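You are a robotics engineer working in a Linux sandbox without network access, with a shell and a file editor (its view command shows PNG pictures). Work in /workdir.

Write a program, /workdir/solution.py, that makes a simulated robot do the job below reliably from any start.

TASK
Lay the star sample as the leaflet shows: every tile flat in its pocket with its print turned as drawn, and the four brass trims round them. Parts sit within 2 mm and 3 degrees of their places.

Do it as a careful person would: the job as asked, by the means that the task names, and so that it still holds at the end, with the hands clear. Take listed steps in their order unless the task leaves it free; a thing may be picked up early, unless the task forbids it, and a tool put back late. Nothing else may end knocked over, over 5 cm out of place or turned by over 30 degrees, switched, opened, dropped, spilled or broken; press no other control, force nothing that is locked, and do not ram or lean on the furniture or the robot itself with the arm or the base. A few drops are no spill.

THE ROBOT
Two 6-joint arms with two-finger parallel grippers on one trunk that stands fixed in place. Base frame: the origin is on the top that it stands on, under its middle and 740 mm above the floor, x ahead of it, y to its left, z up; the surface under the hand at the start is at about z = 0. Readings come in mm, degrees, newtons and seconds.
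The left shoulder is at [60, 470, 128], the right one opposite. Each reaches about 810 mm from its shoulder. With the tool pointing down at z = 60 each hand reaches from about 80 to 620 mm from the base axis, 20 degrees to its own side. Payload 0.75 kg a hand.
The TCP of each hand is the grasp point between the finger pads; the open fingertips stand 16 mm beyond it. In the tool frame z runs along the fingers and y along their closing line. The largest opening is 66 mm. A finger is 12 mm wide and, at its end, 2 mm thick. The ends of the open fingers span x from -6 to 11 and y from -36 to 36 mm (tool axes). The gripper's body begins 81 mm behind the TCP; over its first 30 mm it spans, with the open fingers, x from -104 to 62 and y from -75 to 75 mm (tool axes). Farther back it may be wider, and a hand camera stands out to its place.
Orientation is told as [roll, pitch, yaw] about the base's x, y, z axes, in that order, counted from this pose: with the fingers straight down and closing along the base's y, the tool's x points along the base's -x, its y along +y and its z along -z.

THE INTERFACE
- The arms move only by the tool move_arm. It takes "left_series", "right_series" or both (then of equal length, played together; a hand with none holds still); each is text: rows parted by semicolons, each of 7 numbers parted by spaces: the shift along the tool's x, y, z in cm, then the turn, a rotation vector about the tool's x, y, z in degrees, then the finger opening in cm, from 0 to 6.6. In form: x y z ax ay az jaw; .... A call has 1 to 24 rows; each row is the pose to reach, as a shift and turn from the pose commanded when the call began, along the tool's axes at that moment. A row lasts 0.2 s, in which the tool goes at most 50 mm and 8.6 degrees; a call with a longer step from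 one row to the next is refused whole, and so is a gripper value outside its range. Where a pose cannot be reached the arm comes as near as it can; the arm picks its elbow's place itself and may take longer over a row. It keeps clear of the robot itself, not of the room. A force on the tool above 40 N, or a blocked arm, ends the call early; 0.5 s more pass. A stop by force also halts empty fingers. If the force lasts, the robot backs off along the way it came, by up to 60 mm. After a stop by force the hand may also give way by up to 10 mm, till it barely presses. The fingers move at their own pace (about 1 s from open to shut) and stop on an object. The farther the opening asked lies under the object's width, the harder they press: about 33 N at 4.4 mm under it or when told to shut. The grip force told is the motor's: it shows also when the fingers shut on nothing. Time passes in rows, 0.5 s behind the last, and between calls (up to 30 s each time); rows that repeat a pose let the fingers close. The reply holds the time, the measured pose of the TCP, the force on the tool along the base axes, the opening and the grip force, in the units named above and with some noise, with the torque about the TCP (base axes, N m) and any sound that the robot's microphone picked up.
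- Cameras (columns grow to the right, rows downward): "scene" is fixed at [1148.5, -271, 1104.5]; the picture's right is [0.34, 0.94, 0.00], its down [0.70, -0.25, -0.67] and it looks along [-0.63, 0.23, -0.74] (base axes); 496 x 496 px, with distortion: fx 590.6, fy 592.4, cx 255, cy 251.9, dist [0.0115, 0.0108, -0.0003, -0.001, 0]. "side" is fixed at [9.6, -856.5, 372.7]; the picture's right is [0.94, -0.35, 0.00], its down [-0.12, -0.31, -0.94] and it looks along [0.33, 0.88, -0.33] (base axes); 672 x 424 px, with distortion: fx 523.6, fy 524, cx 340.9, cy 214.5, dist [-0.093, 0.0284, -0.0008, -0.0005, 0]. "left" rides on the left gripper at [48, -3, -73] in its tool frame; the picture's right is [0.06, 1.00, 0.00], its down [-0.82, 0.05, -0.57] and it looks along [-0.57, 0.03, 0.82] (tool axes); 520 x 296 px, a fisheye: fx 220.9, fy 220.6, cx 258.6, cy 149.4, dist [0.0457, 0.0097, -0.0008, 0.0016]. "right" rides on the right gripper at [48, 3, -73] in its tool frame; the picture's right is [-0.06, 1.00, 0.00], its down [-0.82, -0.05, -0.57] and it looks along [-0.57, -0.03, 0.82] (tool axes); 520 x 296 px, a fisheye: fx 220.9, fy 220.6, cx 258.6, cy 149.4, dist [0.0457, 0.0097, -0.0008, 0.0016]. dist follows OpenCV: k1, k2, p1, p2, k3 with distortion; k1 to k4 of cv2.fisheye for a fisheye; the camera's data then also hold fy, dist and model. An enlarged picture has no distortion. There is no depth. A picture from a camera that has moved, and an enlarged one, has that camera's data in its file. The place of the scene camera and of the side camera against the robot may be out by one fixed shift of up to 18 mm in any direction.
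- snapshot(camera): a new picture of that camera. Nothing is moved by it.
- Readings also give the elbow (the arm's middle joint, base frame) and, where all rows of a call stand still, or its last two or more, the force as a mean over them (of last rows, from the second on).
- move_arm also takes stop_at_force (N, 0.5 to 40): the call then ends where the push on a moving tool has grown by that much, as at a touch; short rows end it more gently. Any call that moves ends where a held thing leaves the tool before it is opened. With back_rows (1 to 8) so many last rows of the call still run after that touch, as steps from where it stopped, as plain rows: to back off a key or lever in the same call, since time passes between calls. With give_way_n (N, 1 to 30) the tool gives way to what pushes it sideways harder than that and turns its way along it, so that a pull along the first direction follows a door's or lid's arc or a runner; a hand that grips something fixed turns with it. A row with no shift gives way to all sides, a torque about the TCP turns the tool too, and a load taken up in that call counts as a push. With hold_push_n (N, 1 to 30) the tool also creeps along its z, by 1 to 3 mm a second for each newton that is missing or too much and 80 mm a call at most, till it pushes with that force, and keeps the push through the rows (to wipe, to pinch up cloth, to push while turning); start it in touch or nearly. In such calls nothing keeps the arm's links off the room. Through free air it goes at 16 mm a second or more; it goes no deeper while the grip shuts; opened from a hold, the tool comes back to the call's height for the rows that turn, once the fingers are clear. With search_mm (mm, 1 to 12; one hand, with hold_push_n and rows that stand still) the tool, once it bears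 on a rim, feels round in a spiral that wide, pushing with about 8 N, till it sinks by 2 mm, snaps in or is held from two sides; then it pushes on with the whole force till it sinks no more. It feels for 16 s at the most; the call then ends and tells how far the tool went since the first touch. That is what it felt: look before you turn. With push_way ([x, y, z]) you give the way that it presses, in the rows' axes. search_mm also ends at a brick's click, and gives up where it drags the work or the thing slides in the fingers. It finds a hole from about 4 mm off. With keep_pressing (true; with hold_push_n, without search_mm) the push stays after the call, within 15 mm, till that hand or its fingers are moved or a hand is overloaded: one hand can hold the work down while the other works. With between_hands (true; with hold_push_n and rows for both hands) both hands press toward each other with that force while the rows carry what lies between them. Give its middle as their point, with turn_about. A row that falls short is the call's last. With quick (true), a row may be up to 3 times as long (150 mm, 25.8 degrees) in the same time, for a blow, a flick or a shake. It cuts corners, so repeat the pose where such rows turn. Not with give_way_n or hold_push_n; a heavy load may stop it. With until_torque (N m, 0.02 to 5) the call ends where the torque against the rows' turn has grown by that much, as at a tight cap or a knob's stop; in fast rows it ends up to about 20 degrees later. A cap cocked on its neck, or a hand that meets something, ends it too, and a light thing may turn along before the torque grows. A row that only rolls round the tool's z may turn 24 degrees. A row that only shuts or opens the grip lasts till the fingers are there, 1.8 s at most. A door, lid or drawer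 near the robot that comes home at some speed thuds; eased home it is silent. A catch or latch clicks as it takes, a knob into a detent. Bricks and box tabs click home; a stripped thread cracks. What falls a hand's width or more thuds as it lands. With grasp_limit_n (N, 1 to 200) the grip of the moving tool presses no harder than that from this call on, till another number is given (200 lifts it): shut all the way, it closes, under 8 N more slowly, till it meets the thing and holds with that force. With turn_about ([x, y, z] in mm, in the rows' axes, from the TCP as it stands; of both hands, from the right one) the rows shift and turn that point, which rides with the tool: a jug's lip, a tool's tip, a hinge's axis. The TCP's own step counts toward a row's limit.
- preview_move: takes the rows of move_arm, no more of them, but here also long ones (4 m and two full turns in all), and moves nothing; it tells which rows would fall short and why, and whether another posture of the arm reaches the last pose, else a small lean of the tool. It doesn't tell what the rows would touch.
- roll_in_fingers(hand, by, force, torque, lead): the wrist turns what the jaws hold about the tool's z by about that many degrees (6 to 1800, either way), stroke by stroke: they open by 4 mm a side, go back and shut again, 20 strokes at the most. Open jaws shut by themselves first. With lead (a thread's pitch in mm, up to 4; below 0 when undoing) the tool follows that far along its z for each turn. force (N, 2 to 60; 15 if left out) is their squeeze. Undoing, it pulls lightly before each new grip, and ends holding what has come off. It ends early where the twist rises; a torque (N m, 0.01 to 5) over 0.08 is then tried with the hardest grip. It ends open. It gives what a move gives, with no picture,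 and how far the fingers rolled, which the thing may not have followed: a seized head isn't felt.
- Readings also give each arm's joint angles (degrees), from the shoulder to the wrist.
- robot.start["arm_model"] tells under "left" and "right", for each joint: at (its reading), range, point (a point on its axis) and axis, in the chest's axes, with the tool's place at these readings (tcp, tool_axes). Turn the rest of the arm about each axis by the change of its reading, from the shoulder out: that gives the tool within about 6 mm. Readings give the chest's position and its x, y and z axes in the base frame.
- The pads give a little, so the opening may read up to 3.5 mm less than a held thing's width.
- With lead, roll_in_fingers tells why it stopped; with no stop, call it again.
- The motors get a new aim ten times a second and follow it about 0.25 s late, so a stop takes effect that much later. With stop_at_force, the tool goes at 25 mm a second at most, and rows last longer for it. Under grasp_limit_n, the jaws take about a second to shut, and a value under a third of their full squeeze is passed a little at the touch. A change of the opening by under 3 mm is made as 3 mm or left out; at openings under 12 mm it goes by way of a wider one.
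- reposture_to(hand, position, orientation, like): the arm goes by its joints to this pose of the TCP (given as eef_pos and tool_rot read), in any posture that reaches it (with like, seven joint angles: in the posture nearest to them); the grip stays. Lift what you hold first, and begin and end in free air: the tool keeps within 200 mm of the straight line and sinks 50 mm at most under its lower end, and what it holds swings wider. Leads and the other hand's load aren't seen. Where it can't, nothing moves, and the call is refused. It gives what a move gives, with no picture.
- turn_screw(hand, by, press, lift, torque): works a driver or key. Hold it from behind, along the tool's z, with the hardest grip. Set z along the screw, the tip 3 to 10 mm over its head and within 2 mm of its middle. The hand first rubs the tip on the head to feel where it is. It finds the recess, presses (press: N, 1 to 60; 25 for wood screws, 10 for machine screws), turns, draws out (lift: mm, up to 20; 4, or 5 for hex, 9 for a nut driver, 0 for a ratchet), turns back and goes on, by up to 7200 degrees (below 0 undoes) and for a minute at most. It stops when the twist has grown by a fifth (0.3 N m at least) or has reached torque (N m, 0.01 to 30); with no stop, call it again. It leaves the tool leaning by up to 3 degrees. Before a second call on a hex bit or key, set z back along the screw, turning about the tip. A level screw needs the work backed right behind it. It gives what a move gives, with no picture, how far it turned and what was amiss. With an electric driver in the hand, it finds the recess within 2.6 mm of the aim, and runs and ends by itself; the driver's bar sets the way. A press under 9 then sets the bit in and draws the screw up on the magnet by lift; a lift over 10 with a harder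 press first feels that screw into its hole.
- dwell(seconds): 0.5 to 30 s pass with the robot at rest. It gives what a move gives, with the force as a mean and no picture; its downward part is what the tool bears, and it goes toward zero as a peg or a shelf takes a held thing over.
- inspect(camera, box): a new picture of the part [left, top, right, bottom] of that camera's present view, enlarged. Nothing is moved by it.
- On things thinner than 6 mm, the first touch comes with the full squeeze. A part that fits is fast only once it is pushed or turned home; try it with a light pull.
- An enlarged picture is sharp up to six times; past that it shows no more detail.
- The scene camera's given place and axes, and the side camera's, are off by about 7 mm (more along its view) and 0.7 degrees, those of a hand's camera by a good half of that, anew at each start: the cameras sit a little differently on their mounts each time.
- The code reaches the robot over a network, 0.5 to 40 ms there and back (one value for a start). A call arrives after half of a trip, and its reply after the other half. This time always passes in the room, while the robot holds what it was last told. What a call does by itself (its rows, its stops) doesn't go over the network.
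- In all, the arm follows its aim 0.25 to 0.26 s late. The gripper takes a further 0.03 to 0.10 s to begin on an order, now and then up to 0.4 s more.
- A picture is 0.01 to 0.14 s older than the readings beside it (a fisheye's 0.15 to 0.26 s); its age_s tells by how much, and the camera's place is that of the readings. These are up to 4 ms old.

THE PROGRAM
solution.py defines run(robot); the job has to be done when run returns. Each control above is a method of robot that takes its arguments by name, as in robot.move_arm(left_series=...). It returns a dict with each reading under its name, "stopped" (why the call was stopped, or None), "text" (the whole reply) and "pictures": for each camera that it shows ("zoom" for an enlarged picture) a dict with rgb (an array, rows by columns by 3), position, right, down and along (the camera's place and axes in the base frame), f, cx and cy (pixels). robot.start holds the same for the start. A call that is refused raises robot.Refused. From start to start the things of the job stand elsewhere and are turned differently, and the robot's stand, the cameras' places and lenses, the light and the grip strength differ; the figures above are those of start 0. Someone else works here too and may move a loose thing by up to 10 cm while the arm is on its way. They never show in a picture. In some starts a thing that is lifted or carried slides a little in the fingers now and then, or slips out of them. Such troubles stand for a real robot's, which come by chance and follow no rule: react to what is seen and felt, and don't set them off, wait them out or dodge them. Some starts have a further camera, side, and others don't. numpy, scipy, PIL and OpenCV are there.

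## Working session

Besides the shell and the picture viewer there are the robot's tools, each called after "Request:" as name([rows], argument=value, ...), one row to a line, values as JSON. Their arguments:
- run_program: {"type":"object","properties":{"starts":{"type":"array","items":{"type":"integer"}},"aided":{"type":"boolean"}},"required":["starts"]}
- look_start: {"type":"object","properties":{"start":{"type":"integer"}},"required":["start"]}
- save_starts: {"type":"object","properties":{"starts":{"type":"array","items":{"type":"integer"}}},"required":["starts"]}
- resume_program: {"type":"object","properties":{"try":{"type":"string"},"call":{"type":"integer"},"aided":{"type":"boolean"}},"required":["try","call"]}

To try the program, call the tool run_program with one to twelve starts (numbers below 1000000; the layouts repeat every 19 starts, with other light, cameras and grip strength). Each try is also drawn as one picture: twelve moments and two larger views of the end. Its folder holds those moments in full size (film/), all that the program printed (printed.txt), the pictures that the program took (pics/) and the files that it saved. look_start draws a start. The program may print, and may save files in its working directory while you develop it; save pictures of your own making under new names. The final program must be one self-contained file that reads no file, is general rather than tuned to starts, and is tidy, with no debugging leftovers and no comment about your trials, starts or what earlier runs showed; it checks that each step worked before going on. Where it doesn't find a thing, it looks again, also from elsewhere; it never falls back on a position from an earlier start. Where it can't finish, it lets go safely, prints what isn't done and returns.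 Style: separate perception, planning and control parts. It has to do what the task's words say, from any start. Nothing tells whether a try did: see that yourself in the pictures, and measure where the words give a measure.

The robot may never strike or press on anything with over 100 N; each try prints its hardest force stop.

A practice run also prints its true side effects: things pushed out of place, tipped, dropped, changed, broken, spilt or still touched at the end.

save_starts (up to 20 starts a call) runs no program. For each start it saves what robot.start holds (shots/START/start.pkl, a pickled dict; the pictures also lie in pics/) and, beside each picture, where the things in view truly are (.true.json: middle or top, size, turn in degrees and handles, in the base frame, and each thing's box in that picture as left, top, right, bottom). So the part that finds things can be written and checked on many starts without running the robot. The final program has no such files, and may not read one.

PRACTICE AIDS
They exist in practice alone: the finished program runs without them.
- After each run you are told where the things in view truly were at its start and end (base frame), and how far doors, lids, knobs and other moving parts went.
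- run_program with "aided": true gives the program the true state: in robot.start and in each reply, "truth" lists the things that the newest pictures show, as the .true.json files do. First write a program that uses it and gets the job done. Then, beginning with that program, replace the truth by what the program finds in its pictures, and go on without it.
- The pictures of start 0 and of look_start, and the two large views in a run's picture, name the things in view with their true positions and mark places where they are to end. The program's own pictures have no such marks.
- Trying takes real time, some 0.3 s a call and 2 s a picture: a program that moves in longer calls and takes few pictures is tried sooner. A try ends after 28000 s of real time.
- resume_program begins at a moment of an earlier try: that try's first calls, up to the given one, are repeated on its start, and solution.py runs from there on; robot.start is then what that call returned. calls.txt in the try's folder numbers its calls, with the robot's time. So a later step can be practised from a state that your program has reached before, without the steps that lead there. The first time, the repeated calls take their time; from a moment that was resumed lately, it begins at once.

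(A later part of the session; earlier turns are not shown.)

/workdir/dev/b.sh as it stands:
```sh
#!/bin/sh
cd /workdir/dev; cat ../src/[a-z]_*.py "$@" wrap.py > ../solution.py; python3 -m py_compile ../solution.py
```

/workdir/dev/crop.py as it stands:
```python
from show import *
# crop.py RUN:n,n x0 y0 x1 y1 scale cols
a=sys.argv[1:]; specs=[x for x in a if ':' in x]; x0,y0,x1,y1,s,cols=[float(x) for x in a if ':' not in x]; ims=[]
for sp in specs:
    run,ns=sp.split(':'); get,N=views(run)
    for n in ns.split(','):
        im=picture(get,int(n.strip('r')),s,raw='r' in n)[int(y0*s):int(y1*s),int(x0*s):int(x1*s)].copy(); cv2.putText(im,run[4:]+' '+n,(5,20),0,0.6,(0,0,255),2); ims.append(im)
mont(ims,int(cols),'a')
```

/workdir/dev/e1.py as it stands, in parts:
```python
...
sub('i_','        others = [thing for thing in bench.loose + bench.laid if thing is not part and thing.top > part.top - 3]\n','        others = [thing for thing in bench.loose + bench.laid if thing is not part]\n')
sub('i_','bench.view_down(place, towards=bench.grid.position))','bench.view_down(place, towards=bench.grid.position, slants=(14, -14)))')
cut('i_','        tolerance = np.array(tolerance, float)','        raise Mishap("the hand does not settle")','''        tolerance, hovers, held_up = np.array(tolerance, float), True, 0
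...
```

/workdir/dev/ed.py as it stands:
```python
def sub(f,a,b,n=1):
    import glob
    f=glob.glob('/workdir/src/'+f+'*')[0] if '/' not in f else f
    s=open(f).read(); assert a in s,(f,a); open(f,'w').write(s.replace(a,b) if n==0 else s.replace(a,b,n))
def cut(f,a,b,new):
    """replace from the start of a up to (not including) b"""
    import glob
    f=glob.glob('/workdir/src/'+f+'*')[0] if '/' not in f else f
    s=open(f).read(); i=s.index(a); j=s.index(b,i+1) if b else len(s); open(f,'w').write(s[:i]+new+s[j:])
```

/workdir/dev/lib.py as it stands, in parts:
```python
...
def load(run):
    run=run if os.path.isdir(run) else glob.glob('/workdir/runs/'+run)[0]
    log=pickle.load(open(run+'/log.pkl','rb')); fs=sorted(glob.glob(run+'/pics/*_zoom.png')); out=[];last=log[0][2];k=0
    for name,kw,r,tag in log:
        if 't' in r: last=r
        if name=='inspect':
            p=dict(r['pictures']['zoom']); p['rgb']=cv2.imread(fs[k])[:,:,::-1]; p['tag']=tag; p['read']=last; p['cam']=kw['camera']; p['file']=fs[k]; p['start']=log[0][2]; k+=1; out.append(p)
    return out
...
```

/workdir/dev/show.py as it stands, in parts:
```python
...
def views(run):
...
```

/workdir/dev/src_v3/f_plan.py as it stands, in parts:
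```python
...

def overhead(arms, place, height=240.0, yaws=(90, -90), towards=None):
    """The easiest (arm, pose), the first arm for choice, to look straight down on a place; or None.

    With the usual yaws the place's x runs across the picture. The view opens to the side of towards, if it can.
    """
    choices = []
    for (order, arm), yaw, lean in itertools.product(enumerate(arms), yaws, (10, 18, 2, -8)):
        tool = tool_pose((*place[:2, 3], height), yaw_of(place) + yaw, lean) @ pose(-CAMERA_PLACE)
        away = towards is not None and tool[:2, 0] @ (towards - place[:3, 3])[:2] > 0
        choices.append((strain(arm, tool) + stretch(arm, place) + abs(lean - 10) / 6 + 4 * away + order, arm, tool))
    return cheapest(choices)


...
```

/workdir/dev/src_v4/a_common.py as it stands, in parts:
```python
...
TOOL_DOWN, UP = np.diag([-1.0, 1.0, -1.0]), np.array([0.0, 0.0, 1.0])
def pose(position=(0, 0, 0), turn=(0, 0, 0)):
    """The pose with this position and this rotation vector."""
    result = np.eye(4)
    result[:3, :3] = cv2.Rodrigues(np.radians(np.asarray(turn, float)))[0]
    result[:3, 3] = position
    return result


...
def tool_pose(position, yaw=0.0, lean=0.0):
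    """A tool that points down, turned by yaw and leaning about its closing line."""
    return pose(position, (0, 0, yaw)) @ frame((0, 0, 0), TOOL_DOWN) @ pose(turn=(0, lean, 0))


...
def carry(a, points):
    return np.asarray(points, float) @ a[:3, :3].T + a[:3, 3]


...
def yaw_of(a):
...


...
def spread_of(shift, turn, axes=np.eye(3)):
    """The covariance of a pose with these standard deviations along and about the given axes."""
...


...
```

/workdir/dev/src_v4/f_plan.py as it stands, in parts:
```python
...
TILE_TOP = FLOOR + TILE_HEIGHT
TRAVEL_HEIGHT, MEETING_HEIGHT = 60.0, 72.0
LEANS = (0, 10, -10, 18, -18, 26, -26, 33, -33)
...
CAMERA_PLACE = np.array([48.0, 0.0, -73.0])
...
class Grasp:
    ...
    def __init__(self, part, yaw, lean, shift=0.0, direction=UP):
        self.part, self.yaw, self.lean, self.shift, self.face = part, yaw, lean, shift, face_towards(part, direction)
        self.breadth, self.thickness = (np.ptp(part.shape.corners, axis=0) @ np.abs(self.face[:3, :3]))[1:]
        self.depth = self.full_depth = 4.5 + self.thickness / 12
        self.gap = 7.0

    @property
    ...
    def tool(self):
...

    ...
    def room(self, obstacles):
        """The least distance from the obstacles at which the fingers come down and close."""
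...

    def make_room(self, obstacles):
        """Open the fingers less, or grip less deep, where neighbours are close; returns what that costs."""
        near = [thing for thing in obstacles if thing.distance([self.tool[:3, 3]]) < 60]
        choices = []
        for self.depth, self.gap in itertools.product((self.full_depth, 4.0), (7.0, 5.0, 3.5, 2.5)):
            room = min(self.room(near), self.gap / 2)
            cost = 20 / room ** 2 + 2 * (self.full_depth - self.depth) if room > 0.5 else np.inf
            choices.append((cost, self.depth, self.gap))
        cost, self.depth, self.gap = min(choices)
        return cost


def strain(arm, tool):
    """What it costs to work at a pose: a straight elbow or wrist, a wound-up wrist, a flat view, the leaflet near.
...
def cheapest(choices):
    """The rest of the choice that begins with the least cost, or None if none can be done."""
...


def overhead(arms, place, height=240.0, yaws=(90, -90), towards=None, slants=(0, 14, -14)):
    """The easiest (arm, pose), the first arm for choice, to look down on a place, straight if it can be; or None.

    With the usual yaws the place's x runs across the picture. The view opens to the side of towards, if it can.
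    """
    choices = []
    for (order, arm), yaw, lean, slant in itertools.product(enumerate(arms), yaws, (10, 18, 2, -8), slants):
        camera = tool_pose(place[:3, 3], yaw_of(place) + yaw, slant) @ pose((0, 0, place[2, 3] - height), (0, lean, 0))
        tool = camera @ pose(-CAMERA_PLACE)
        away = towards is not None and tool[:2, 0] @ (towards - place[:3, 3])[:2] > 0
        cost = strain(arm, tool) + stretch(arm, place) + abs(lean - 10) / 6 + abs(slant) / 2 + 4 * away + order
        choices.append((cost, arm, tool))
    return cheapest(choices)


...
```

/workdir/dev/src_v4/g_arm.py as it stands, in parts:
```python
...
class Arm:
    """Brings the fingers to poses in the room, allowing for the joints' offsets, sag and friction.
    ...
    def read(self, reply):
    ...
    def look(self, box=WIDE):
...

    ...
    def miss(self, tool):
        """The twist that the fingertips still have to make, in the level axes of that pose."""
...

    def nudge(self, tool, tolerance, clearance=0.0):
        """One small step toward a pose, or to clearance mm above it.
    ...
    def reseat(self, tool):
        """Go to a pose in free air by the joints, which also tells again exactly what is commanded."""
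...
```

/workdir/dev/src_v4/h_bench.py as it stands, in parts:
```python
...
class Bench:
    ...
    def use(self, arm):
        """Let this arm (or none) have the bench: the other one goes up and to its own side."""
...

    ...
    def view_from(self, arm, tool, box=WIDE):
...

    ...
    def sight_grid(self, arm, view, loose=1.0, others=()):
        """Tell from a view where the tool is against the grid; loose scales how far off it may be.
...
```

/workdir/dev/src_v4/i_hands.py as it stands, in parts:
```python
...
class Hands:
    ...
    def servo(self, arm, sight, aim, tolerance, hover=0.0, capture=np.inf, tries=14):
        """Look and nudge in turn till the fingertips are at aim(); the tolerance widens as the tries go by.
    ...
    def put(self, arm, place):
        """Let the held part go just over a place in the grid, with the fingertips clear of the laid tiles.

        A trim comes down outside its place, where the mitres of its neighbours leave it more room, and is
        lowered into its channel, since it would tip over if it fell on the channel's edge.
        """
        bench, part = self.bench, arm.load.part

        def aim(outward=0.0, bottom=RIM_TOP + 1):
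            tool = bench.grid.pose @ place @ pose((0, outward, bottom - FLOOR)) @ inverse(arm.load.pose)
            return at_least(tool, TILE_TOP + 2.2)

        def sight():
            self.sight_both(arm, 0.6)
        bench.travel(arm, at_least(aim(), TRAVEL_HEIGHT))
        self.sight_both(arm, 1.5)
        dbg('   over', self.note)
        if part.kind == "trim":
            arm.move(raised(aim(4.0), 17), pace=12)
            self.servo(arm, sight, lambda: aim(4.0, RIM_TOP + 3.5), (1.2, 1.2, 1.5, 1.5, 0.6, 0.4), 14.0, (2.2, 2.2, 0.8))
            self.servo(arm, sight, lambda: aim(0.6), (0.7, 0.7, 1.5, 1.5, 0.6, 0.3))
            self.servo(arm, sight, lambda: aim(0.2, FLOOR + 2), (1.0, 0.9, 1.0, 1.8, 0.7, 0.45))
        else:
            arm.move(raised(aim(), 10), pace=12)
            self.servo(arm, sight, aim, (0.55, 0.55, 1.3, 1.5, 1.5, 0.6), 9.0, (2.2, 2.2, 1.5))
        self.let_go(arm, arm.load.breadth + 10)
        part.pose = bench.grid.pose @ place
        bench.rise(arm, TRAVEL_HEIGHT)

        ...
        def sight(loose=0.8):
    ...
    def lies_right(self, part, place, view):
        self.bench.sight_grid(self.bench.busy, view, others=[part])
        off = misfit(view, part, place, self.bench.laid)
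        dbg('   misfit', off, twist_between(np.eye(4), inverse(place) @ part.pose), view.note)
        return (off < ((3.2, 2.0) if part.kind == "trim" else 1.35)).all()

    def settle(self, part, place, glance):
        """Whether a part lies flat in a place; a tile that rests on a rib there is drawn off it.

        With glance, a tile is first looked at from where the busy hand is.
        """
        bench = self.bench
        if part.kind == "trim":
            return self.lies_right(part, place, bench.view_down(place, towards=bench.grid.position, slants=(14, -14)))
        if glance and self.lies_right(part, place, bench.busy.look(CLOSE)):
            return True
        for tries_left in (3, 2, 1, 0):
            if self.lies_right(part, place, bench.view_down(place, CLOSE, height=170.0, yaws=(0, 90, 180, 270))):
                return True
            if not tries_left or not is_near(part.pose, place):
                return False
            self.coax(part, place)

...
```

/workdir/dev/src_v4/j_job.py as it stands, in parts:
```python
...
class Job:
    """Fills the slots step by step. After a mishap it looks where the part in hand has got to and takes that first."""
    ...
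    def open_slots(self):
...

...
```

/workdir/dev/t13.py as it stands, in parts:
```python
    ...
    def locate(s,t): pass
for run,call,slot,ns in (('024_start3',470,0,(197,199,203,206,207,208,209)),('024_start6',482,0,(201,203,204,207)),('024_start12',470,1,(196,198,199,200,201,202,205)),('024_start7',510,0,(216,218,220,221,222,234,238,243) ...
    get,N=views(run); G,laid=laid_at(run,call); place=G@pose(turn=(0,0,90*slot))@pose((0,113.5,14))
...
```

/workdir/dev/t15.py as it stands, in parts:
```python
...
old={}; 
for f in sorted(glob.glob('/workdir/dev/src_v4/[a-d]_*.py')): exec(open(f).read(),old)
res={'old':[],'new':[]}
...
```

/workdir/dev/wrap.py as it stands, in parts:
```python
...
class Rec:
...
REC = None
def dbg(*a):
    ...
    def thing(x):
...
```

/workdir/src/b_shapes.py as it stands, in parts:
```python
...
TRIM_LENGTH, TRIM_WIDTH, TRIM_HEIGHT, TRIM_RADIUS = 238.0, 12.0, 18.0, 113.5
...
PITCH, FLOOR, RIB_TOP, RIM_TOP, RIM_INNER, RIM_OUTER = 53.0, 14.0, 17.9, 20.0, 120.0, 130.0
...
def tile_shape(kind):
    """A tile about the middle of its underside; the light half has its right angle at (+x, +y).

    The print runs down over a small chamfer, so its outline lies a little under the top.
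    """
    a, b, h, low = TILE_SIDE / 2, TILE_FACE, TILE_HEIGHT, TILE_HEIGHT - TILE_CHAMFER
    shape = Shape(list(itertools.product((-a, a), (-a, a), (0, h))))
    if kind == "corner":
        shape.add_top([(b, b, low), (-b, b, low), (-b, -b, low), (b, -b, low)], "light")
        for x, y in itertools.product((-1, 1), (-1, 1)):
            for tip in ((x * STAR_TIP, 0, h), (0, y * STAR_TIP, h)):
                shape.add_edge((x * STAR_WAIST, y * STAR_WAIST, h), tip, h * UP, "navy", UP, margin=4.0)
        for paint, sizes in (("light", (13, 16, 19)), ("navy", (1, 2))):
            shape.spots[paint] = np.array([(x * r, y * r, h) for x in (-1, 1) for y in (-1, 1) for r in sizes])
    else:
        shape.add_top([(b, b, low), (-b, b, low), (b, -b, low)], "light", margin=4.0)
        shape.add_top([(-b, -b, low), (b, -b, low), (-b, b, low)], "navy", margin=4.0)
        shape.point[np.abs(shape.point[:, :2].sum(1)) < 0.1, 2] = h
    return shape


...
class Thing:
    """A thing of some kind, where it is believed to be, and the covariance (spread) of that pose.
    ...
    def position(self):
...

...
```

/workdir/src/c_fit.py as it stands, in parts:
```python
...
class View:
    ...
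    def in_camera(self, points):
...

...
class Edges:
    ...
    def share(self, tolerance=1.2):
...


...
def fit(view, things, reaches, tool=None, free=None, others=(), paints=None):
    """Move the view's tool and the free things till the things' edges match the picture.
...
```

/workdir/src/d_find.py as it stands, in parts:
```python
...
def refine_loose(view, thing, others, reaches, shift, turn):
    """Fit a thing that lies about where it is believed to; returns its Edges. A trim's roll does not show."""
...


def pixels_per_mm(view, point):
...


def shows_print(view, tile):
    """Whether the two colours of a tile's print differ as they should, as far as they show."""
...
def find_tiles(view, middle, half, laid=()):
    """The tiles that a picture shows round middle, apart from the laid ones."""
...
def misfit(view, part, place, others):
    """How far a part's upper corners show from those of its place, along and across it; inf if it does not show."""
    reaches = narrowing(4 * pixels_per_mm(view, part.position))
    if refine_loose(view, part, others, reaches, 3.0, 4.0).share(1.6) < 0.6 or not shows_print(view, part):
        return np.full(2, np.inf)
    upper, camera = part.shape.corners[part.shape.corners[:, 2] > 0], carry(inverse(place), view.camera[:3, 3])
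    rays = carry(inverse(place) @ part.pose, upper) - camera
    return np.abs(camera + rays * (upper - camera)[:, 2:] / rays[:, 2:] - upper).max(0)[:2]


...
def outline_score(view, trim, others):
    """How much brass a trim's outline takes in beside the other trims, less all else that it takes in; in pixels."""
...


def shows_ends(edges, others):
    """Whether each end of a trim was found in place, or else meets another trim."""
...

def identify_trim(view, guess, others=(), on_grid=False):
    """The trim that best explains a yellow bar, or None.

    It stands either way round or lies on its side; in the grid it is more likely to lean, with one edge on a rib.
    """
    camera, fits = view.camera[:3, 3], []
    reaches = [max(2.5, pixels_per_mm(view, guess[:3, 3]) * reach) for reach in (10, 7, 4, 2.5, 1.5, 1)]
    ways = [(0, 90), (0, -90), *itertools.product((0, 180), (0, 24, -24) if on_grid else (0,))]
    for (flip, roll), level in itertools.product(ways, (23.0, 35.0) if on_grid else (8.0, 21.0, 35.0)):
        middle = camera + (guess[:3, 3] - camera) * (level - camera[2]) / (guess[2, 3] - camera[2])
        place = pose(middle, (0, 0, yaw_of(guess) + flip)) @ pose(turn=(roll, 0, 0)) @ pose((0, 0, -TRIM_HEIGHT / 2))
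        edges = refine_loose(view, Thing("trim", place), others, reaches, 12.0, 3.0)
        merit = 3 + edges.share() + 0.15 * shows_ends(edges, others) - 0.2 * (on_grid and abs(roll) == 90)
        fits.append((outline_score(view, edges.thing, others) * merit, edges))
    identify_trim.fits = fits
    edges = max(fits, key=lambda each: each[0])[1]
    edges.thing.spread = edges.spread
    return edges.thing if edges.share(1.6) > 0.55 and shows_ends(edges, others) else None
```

```bash
cd /workdir/dev; cat > /tmp/e.py <<'EOF'
import sys; sys.path.insert(0,'/workdir/dev')
from ed import *
sub('b_','"navy", UP, margin=4.0)','"navy", UP, step=2.5, margin=3.5)')
sub('f_','''        self.depth = self.full_depth = 4.5 + self.thickness / 12
        self.gap = 7.0
''','''        self.depth, self.gap = GRASP_DEPTH, 7.0
''')
sub('f_','(self.full_depth, 4.0)','(GRASP_DEPTH, 4.0)')
sub('f_','(self.full_depth - self.depth)','(GRASP_DEPTH - self.depth)')
sub('f_','TRAVEL_HEIGHT, MEETING_HEIGHT = 60.0, 72.0','TRAVEL_HEIGHT, MEETING_HEIGHT, GRASP_DEPTH = 60.0, 72.0, 5.2')
sub('i_','''            self.servo(arm, sight, lambda: aim(0.2, FLOOR + 2), (1.0, 0.9, 1.0, 1.8, 0.7, 0.45))
''','''            self.servo(arm, sight, lambda: aim(0.5, FLOOR), (1.0, 0.9, 1.0, 1.8, 0.6, 0.35))
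            arm.nudge(aim(2.2, FLOOR), np.array([1.0, 0.9, 1.0, 1.8, 0.6, 0.35]))
            sight(); dbg('      pushed', arm.miss(aim(0.0, FLOOR)), self.note, 'bottom %.1f' % (arm.tool @ arm.load.pose)[2, 3], arm.force)
''')
sub('i_','''        A trim comes down outside its place, where the mitres of its neighbours leave it more room, and is
        lowered into its channel, since it would tip over if it fell on the channel's edge.
''','''        A trim comes down outside its place, where the mitres of its neighbours leave it more room. It is
        lowered into its channel and eased against the rim, as it would stay leaning on the rib's sloping side.
''')
sub('i_','towards=bench.grid.position, slants=(14, -14)))','towards=bench.grid.position))')
sub('i_','((3.2, 2.0) if','((3.2, 1.6) if')
sub('f_','towards=None, slants=(0, 14, -14)):','towards=None):')
sub('f_','(10, 18, 2, -8), slants):','(10, 18, 2, -8), (0, 14, -14)):')
cut('d_','def identify_trim',None,'''def identify_trim(view, guess, others=(), on_grid=False):
    """The trim that best explains a yellow bar, or None.

    It stands either way round or lies on its side, at any level. On the grid it is most likely to be down in
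    a channel, where it may lean with one edge on a rib.
    """
    camera, fits = view.camera[:3, 3], []
    reaches = [max(2.5, pixels_per_mm(view, guess[:3, 3]) * reach) for reach in (10, 7, 4, 2.5, 1.5, 1)]
    levels = (35.0,) if on_grid else (8.0, 21.0, 35.0)
    ways = [(flip, roll, level, False) for flip, roll in ((0, 0), (180, 0), (0, 90), (0, -90)) for level in levels]
    ways += [(flip, roll, 23 + abs(roll) / 11, True) for flip in (0, 180) for roll in (0, -12, -24, 24) if on_grid]
    for flip, roll, level, is_down in ways:
        middle = camera + (guess[:3, 3] - camera) * (level - camera[2]) / (guess[2, 3] - camera[2])
        place = pose(middle, (0, 0, yaw_of(guess) + flip))
        trim = Thing("trim", place @ pose(turn=(roll, 0, 0)) @ pose((0, 0, -TRIM_HEIGHT / 2)))
        give = spread_of((12.0, 12.0, 0.5 if is_down else 12.0), (0.3, 0.2 if is_down else 3.0, 3.0), place[:3, :3])
        edges = fit(view, [trim], reaches, free={trim: give}, others=others)[trim]
        merit = 3 + edges.share() + 0.15 * shows_ends(edges, others) + 0.25 * is_down
        fits.append((outline_score(view, trim, others) * merit, edges))
    identify_trim.fits = fits
    edges = max(fits, key=lambda each: each[0])[1]
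    edges.thing.spread = edges.spread
    return edges.thing if edges.share(1.6) > 0.55 and shows_ends(edges, others) else None


''')
EOF
python3 /tmp/e.py; python3 - <<'EOF'
s=open('/workdir/dev/t13.py').read()
s=s.replace("for run,call,slot,ns in (","for run,call,slot,ns in (('025_start19',500,0,(219,)),('025_start27',500,0,(219,235)),('025_start23',630,0,(278,300)),('025_start27',650,1,(289,)),").replace("(197,199,203,206,207,208,209)","(197,206,208)").replace("(201,203,204,207)","(201,207)").replace("(196,198,199,200,201,202,205)","(196,199,202)").replace("(216,218,220,221,222,234,238,243)","(216,221)").replace("(264,266,267,268)","(264,267)")
open('/workdir/dev/t13.py','w').write(s)
EOF
python3 t13.py 2>&1 | sed 's/  */ /g; s/\[ /[/g' | cut -c1-200
cat > t18.py <<'EOF'
# find_tiles on the survey views, old against new
from show import *
old={}
for f in sorted(glob.glob('/workdir/dev/src_v4/[a-d]_*.py')): exec(open(f).read(),old)
for run in sys.argv[1:]:
    get,N=views(run); out=[]
    for n in (9,10):
        v,f=get(n); mid=v.tool[:3,3]+(110,0,0); a=find_tiles(v,mid,240); b=old['find_tiles'](v,mid,240)
        sh=[refine_loose(v,t,[],[2.5],1.0,1.0).share() for t in a if t.kind=='corner']
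        out.append('%d/%d %s z %s / %s'%(len(a),len(b),np.array(sh),np.array([t.position[2] for t in a if t.kind=='corner']).round(),np.array([t.position[2] for t in b if t.kind=='corner']).round()))
    print(run,*out,sep=' | ')
EOF
python3 t18.py 025_start19 025_start20 025_start21 025_start23 025_start27 025_start32 024_start9 024_start11
```

```text
025_start19 219 cam [1. -2. 223.] misfit [0.12 1.25] [-0.15 1.05 0. 0. 0. 0.14] 7374/0.72/1/0 6981/0.73/1/0 6868/0.82/1/-12 6835/0.65/0/-0 6637/0.78/0/-0
025_start27 219 cam [2. 8. 230.] misfit [inf inf] [-0.73 -1.15 2.97 -24. -0.05 0.23] 8982/0.65/1/-24 8597/0.96/1/-12 7350/0.96/1/0 6644/0.92/0/-0 6391/0.21/1/-90
025_start27 235 cam [1. 3. 230.] misfit [0.3 0.49] [-0.15 0.54 -0. -0. -0. -0.15] 6881/0.94/1/-0 6339/0.96/1/-12 6192/0.82/0/0 5995/0.82/0/0 5967/0.84/0/0
025_start23 278 cam [1. 3. 223.] misfit [inf inf] [-0.28 -1.3 2.98 -24. -0.01 0.02] 10037/0.68/1/-24 9999/0.69/1/24 9502/0.62/1/24 9281/0.62/1/-90 8898/0.96/1/-12
025_start23 300 cam [2. 0. 219.] misfit [0.11 2.6 ] [-2.97 1.91 0. 0. -0. 0.17] 7492/0.78/1/0 7280/0.79/1/-0 7274/0.74/1/-12 6814/0.67/1/-0 6802/0.76/1/-12
025_start27 289 cam [-6. 8. 222.] misfit [inf inf] [0.07 1.61 1.21 -12. -0.02 0.19] 8860/0.93/1/-12 8095/0.56/1/-24 7702/0.94/1/0 7659/0.93/1/-0 7159/0.72/1/-0
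024_start3 197 cam [-1. -8. 217.] misfit [inf inf] [-0.42 -1.67 3.03 -23.99 0.03 -0.13] 12492/0.84/1/-24 10942/0.72/1/-90 10173/0.56/1/-12 9542/0.43/0/-24 8535/0.56/1/0
024_start3 206 cam [0. -2. 216.] misfit [inf inf] [-0.4 -1.66 3.02 -23.99 0.03 -0.13] 11455/0.65/1/-24 10679/0.87/1/-12 9822/0.48/1/-90 9538/0.50/0/-24 8153/0.57/1/0
024_start3 208 cam [1. 13. 219.] misfit [inf inf] [-0.25 1.62 1.35 -12. 0.01 -0.13] 9868/0.97/1/-12 9665/0.57/1/-24 8120/0.92/0/-0 8031/0.39/0/-24 7730/0.91/1/-0
024_start6 201 cam [-3. 4. 228.] misfit [inf inf] [-0.26 -1.35 2.98 -24. -0.12 0.57] 10070/0.94/1/-24 9071/0.57/1/24 8772/0.75/1/-12 8391/0.78/0/90 6758/0.55/1/0
024_start6 207 cam [-7. 8. 226.] misfit [inf inf] [-0.1 -1.32 2.98 -24. -0.14 0.65] 9664/0.86/1/-24 8515/0.47/1/24 8369/0.83/1/-12 6845/0.68/1/0 6487/0.78/0/0
024_start12 196 cam [-1. -0. 222.] misfit [2.52 0.68] [1.23 0.46 0. -0. 0. 0.09] 7360/0.74/1/-0 7300/0.85/0/-0 7118/0.71/1/0 6728/0.81/0/-0 6681/0.94/1/-12
024_start12 199 cam [8. -3. 222.] misfit [2.2 1.01] [1.68 -0.31 0. 0. 0. -0.22] 7234/0.79/1/0 7151/0.89/1/-0 6861/0.80/1/-12 6742/0.72/0/-0 6709/0.83/0/-0
024_start12 202 cam [2. 2. 222.] misfit [2.37 0.9 ] [1.75 0.05 0. -0. 0. -0.01] 7899/0.98/1/-0 7484/0.91/1/-0 7308/0.86/1/-12 6807/0.81/0/-0 6703/0.50/0/0
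024_start7 216 cam [-5. 4. 233.] misfit [0.59 0.7 ] [0.31 0.71 -0. 0. 0. 0.19] 6734/0.94/1/0 6116/0.82/0/0 5948/0.86/0/-0 5850/0.52/0/0 5788/0.94/1/-12
024_start7 221 cam [-1. 6. 232.] misfit [0.61 0.55] [0.5 0.83 -0. -0. 0. 0.24] 6613/0.84/1/-0 6061/0.60/0/0 6021/0.82/0/0 6010/0.86/0/-0 5758/0.87/1/-12
024_start7 264 cam [-4. 7. 231.] misfit [0.41 0.62] [0.56 0.62 0. -0. 0. 0. ] 6850/0.98/1/-0 6143/0.87/0/-0 6051/0.83/0/0 5971/0.91/1/-12 5930/0.51/0/0
024_start7 267 cam [-3. 6. 231.] misfit [0.32 0.69] [1.36 1.36 -0. -0. 0. 0.03] 6793/0.71/1/-0 6107/0.87/0/-0 6104/0.83/0/0 6033/0.55/0/0 5914/0.89/1/-12
024_start7 282 cam [-7. 8. 235.] misfit [0.11 0.53] [-0.06 -0.36 0. -0. 0. -0.04] 5651/1.00/1/-0 5503/1.00/1/0 5345/0.90/1/-0 5228/0.72/1/-12 5121/0.81/0/0
025_start19 | 8/8 [0.85] z [15.] / [15.] | 8/8 [0.92 0.92 0.87] z [15. 16. 16.] / [18. 16. 16.]
025_start20 | 8/8 [0.9] z [15.] / [15.] | 8/8 [0.92 0.94 0.89] z [15. 15. 16.] / [17. 15. 16.]
025_start21 | 8/8 [0.85] z [15.] / [15.] | 8/8 [0.92 0.92 0.92] z [15. 14. 15.] / [15. 17. 16.]
025_start23 | 8/8 [0.83] z [16.] / [16.] | 8/8 [0.92 0.94 0.89] z [14. 15. 15.] / [17. 15. 16.]
025_start27 | 8/8 [0.87] z [15.] / [15.] | 8/8 [0.93 0.92 0.96] z [15. 13. 15.] / [15. 16. 15.]
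025_start32 | 8/8 [0.92] z [15.] / [15.] | 8/8 [0.92 0.92 0.87] z [15. 15. 15.] / [17. 15. 16.]
024_start9 | 8/8 [0.86] z [14.] / [14.] | 8/8 [0.91 0.92 0.87] z [14. 15. 15.] / [17. 15. 16.]
024_start11 | 8/8 [0.87] z [15.] / [15.] | 8/8 [0.87 0.91 0.87] z [14. 16. 15.] / [17. 16. 16.]
```

```bash
cd /workdir/dev; python3 crop.py 025_start23:r298,r300,r278,r362 025_start19:r219,r324,r341,r395 30 50 490 180 1.7 2
```

```text
(no output)
```

View /workdir/view/a.png

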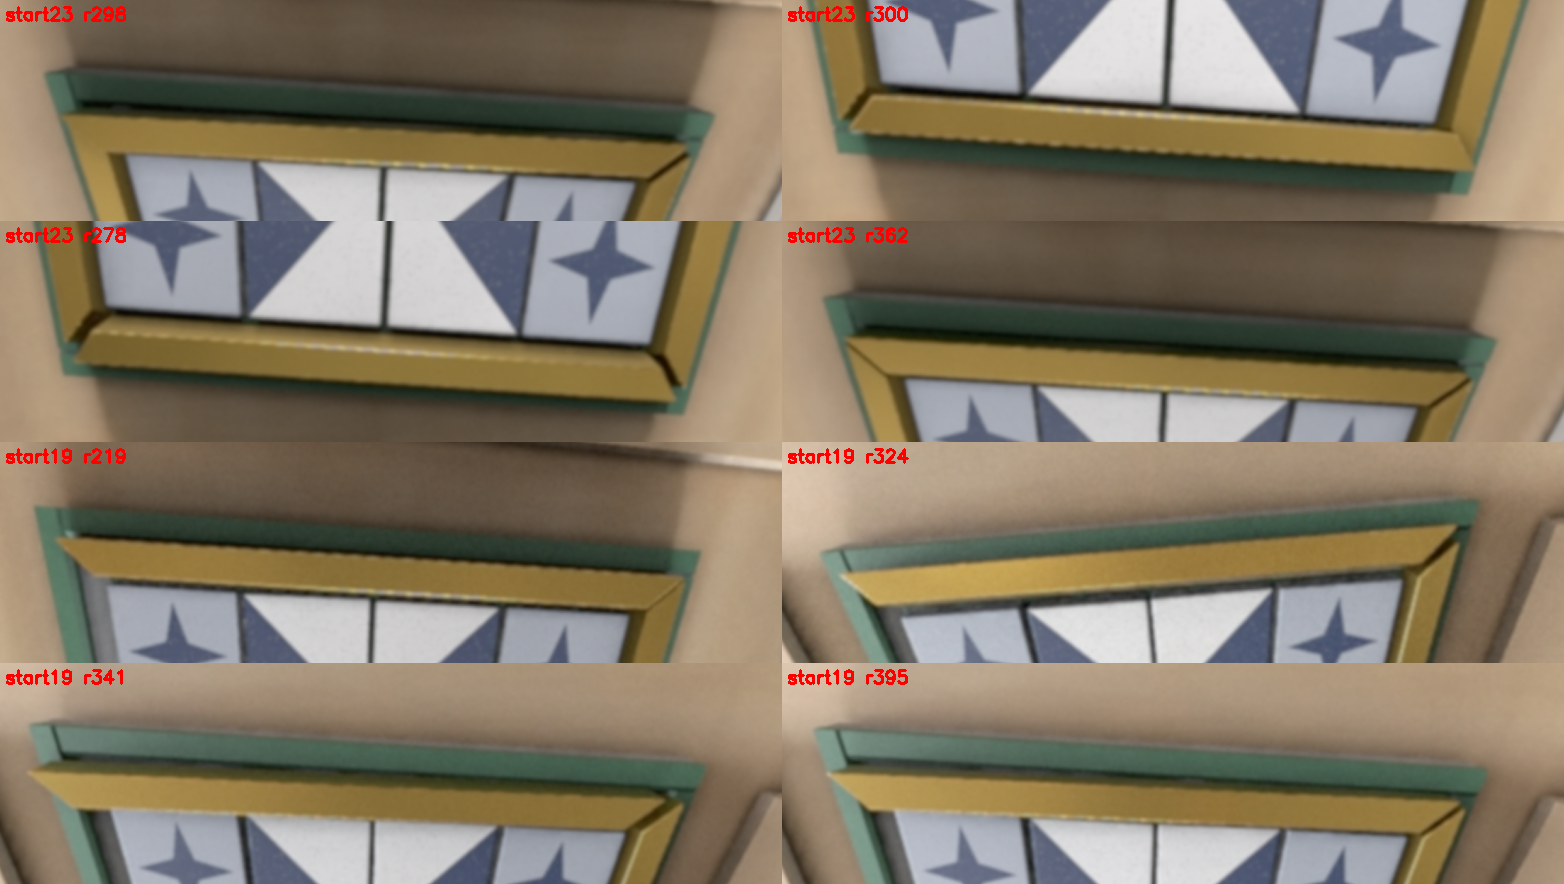

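```bash
cd /workdir/dev; cat > x7.py <<'EOF'

def experiment(robot):
    print([t['name'] for t in robot.start.get('truth', {}).get('things', [])] if isinstance(robot.start.get('truth'), dict) else str(robot.start.get('truth'))[:300])
    sc = robot.start['pictures']['scene']
    def pix(p):
        d = np.array(p) - sc['position']; z = d @ sc['along']
        return sc['cx'] + sc['f'] * (d @ sc['right']) / z, sc['cy'] + sc['f'] * (d @ sc['down']) / z
    u, v = pix((340, 385, 20))
    r = robot.inspect(camera='scene', box=[int(u - 22), int(v - 22), int(u + 22), int(v + 22)])
    print(str(r.get('truth'))[:900]); print(r['text'][:400])
    arm = Arm(robot, 'left'); arm.reseat(tool_pose((340, 400, 120), 0))
    r = robot.snapshot(camera='left'); t = r.get('truth'); print([x.get('name') for x in (t['things'] if isinstance(t, dict) else t)])
    r = robot.inspect(camera='left', box=[230, 20, 290, 80]); t = r.get('truth'); print([x.get('name') for x in (t['things'] if isinstance(t, dict) else t)])
EOF
./b.sh x7.py
```

```text
(no output)
```

Request:
run_program(starts=[0], aided=true)

```text
start 0: the program ran to its end; ended at 2 s after 4 calls; force stops 0; side effects: none; picture: runs/026_start0/film.png
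truly, at the start (base frame, mm): tile setting grid middle [318.0, 17.0, 10.0], turned -90.0 degrees; point tile middle [237.0, 222.0, 18.0], turned 179.0 degrees; point tile middle [309.0, 221.0, 18.0], turned 0.0 degrees; point tile middle [381.0, 219.0, 18.0], turned 176.0 degrees; corner tile middle [453.0, 218.0, 18.0], turned 1.0 degrees; point tile middle [238.0, 300.0, 18.0], turned -91.0 degrees; centre tile middle [310.0, 299.0, 18.0], turned 91.0 degrees; centre tile middle [382.0, 297.0, 18.0], turned -177.0 degrees; centre tile middle [454.0, 296.0, 18.0], turned 87.0 degrees; point tile middle [232.0, -167.0, 18.0], turned -30.0 degrees; point tile middle [304.0, -192.0, 18.0], turned 89.0 degrees; corner tile middle [376.0, -192.0, 18.0], turned 178.0 degrees; corner tile middle [448.0, -192.0, 18.0], turned 92.0 degrees; centre tile middle [232.0, -270.0, 18.0], turned 177.0 degrees; point tile middle [304.0, -270.0, 18.0], turned 180.0 degrees; corner tile middle [376.0, -270.0, 18.0], turned 87.0 degrees
truly, at the end (base frame, mm): tile setting grid middle [318.0, 17.0, 10.0], turned -90.0 degrees; point tile middle [237.0, 222.0, 18.0], turned 179.0 degrees; point tile middle [309.0, 221.0, 18.0], turned 0.0 degrees; point tile middle [381.0, 219.0, 18.0], turned 176.0 degrees; corner tile middle [453.0, 218.0, 18.0], turned 1.0 degrees; point tile middle [238.0, 300.0, 18.0], turned -91.0 degrees; centre tile middle [310.0, 299.0, 18.0], turned 91.0 degrees; centre tile middle [382.0, 297.0, 18.0], turned -177.0 degrees; centre tile middle [454.0, 296.0, 18.0], turned 87.0 degrees; point tile middle [232.0, -167.0, 18.0], turned -30.0 degrees; point tile middle [304.0, -192.0, 18.0], turned 89.0 degrees; corner tile middle [376.0, -192.0,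 18.0], turned 178.0 degrees; corner tile middle [448.0, -192.0, 18.0], turned 92.0 degrees; centre tile middle [232.0, -270.0, 18.0], turned 177.0 degrees; point tile middle [304.0, -270.0, 18.0], turned 180.0 degrees; corner tile middle [376.0, -270.0, 18.0], turned 87.0 degrees
[{'name': 'tile setting grid', 'centre': [318.0, 17.0, 10.0], 'size': [260.0, 260.0, 20.0], 'yaw': -90.0, 'tilt': 0, 'foot_top_z': [0.0, 20.0]}, {'name': 'point tile', 'centre': [237.0, 222.0, 18.0], 'size': [50.0, 50.0, 12.0], 'yaw': 179.0, 'tilt': 0, 'foot_top_z': [12.0, 24.0]}, {'name': 'point ti
[{'name': 'tile setting grid', 'centre': [318.0, 17.0, 10.0], 'size': [260.0, 260.0, 20.0], 'yaw': -90.0, 'tilt': 0, 'foot_top_z': [0.0, 20.0]}, {'name': 'point tile', 'centre': [237.0, 222.0, 18.0], 'size': [50.0, 50.0, 12.0], 'yaw': 179.0, 'tilt': 0, 'foot_top_z': [12.0, 24.0]}, {'name': 'point tile', 'centre': [309.0, 221.0, 18.0], 'size': [50.0, 50.0, 12.0], 'yaw': 0.0, 'tilt': 0, 'foot_top_z': [12.0, 24.0]}, {'name': 'point tile', 'centre': [381.0, 219.0, 18.0], 'size': [50.0, 50.0, 12.0], 'yaw': 176.0, 'tilt': 0, 'foot_top_z': [12.0, 24.0]}, {'name': 'corner tile', 'centre': [453.0, 218.0, 18.0], 'size': [50.0, 50.0, 12.0], 'yaw': 1.0, 'tilt': 0, 'foot_top_z': [12.0, 24.0]}, {'name': 'point tile', 'centre': [238.0, 300.0, 18.0], 'size': [50.0, 50.0, 12.0], 'yaw': -91.0, 'tilt': 0, 'foot_top_z': [12.0, 24.0]}, {'name': 'centre tile', 'centre': [310.0, 299.0, 18.0], 'size': [50.0, 50
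11.28 times; it has an f, cx and cy of its own
['tile setting grid', 'point tile', 'point tile', 'point tile', 'corner tile', 'point tile', 'centre tile', 'centre tile', 'centre tile', 'point tile', 'point tile', 'corner tile', 'corner tile', 'centre tile', 'point tile', 'corner tile']
['tile setting grid', 'point tile', 'point tile', 'point tile', 'corner tile', 'point tile', 'centre tile', 'centre tile', 'centre tile', 'point tile', 'point tile', 'corner tile', 'corner tile', 'centre tile', 'point tile', 'corner tile']
cpu 0 s, sim 2 s, calls 5, pictures 2
```

```bash
cd /workdir/dev; cat > /tmp/e.py <<'EOF'
import sys; sys.path.insert(0,'/workdir/dev')
from ed import *
sub('d_','''    if refine_loose(view, part, others, reaches, 3.0, 4.0).share(1.6) < 0.6 or not shows_print(view, part):
''','''    edges = refine_loose(view, part, others, reaches, 3.0, 4.0)
    if edges.share(1.6) < 0.6 or not (shows_ends(edges, others) if part.kind == "trim" else shows_print(view, part)):
''')
EOF
python3 /tmp/e.py; cat > audit.py <<'EOF'

def audit(job):
    b = job.bench
    for k, slot in enumerate(s for s in b.slots if s.kind == 'trim' and s.part):
        place = b.grid.pose @ slot.pose
        try:
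            choices = []
            for arm in b.busy_first:
                for lean in (0, 10, -10, 18):
                    tool = tool_pose(carry(place, (0, -112, 130)), yaw_of(place) + 90, lean) @ pose(-CAMERA_PLACE)
                    choices.append((strain(arm, tool) + abs(lean) / 5 + (arm is not b.busy), arm, tool))
            arm, tool = cheapest(choices)
            view = b.view_from(arm, tool); b.sight_grid(arm, view, 1.5); n = view.number
            u = arm.robot.snapshot(camera=arm.side)['pictures'][arm.side]
            d = view.in_camera(carry(place, (0, 0, 18))); r = np.hypot(d[0], d[1]); th = np.arctan2(r, d[2]); px = np.array([u['cx'], u['cy']]) + u['f'] * th * d[:2] / r
            box = tuple(int(v) for v in (*(px - 40), *(px + 40))); arm.look(box)
            dbg('audit', k, n, REC.npic - 1)
        except Exception as e: dbg('audit failed', k, repr(e))
    b.use(None)
_finish = Job.finish
def finish(self):
    _finish(self)
    if len(self.open_slots()) < 4: audit(self)
Job.finish = finish
EOF
./b.sh audit.py
```

```text
(no output)
```

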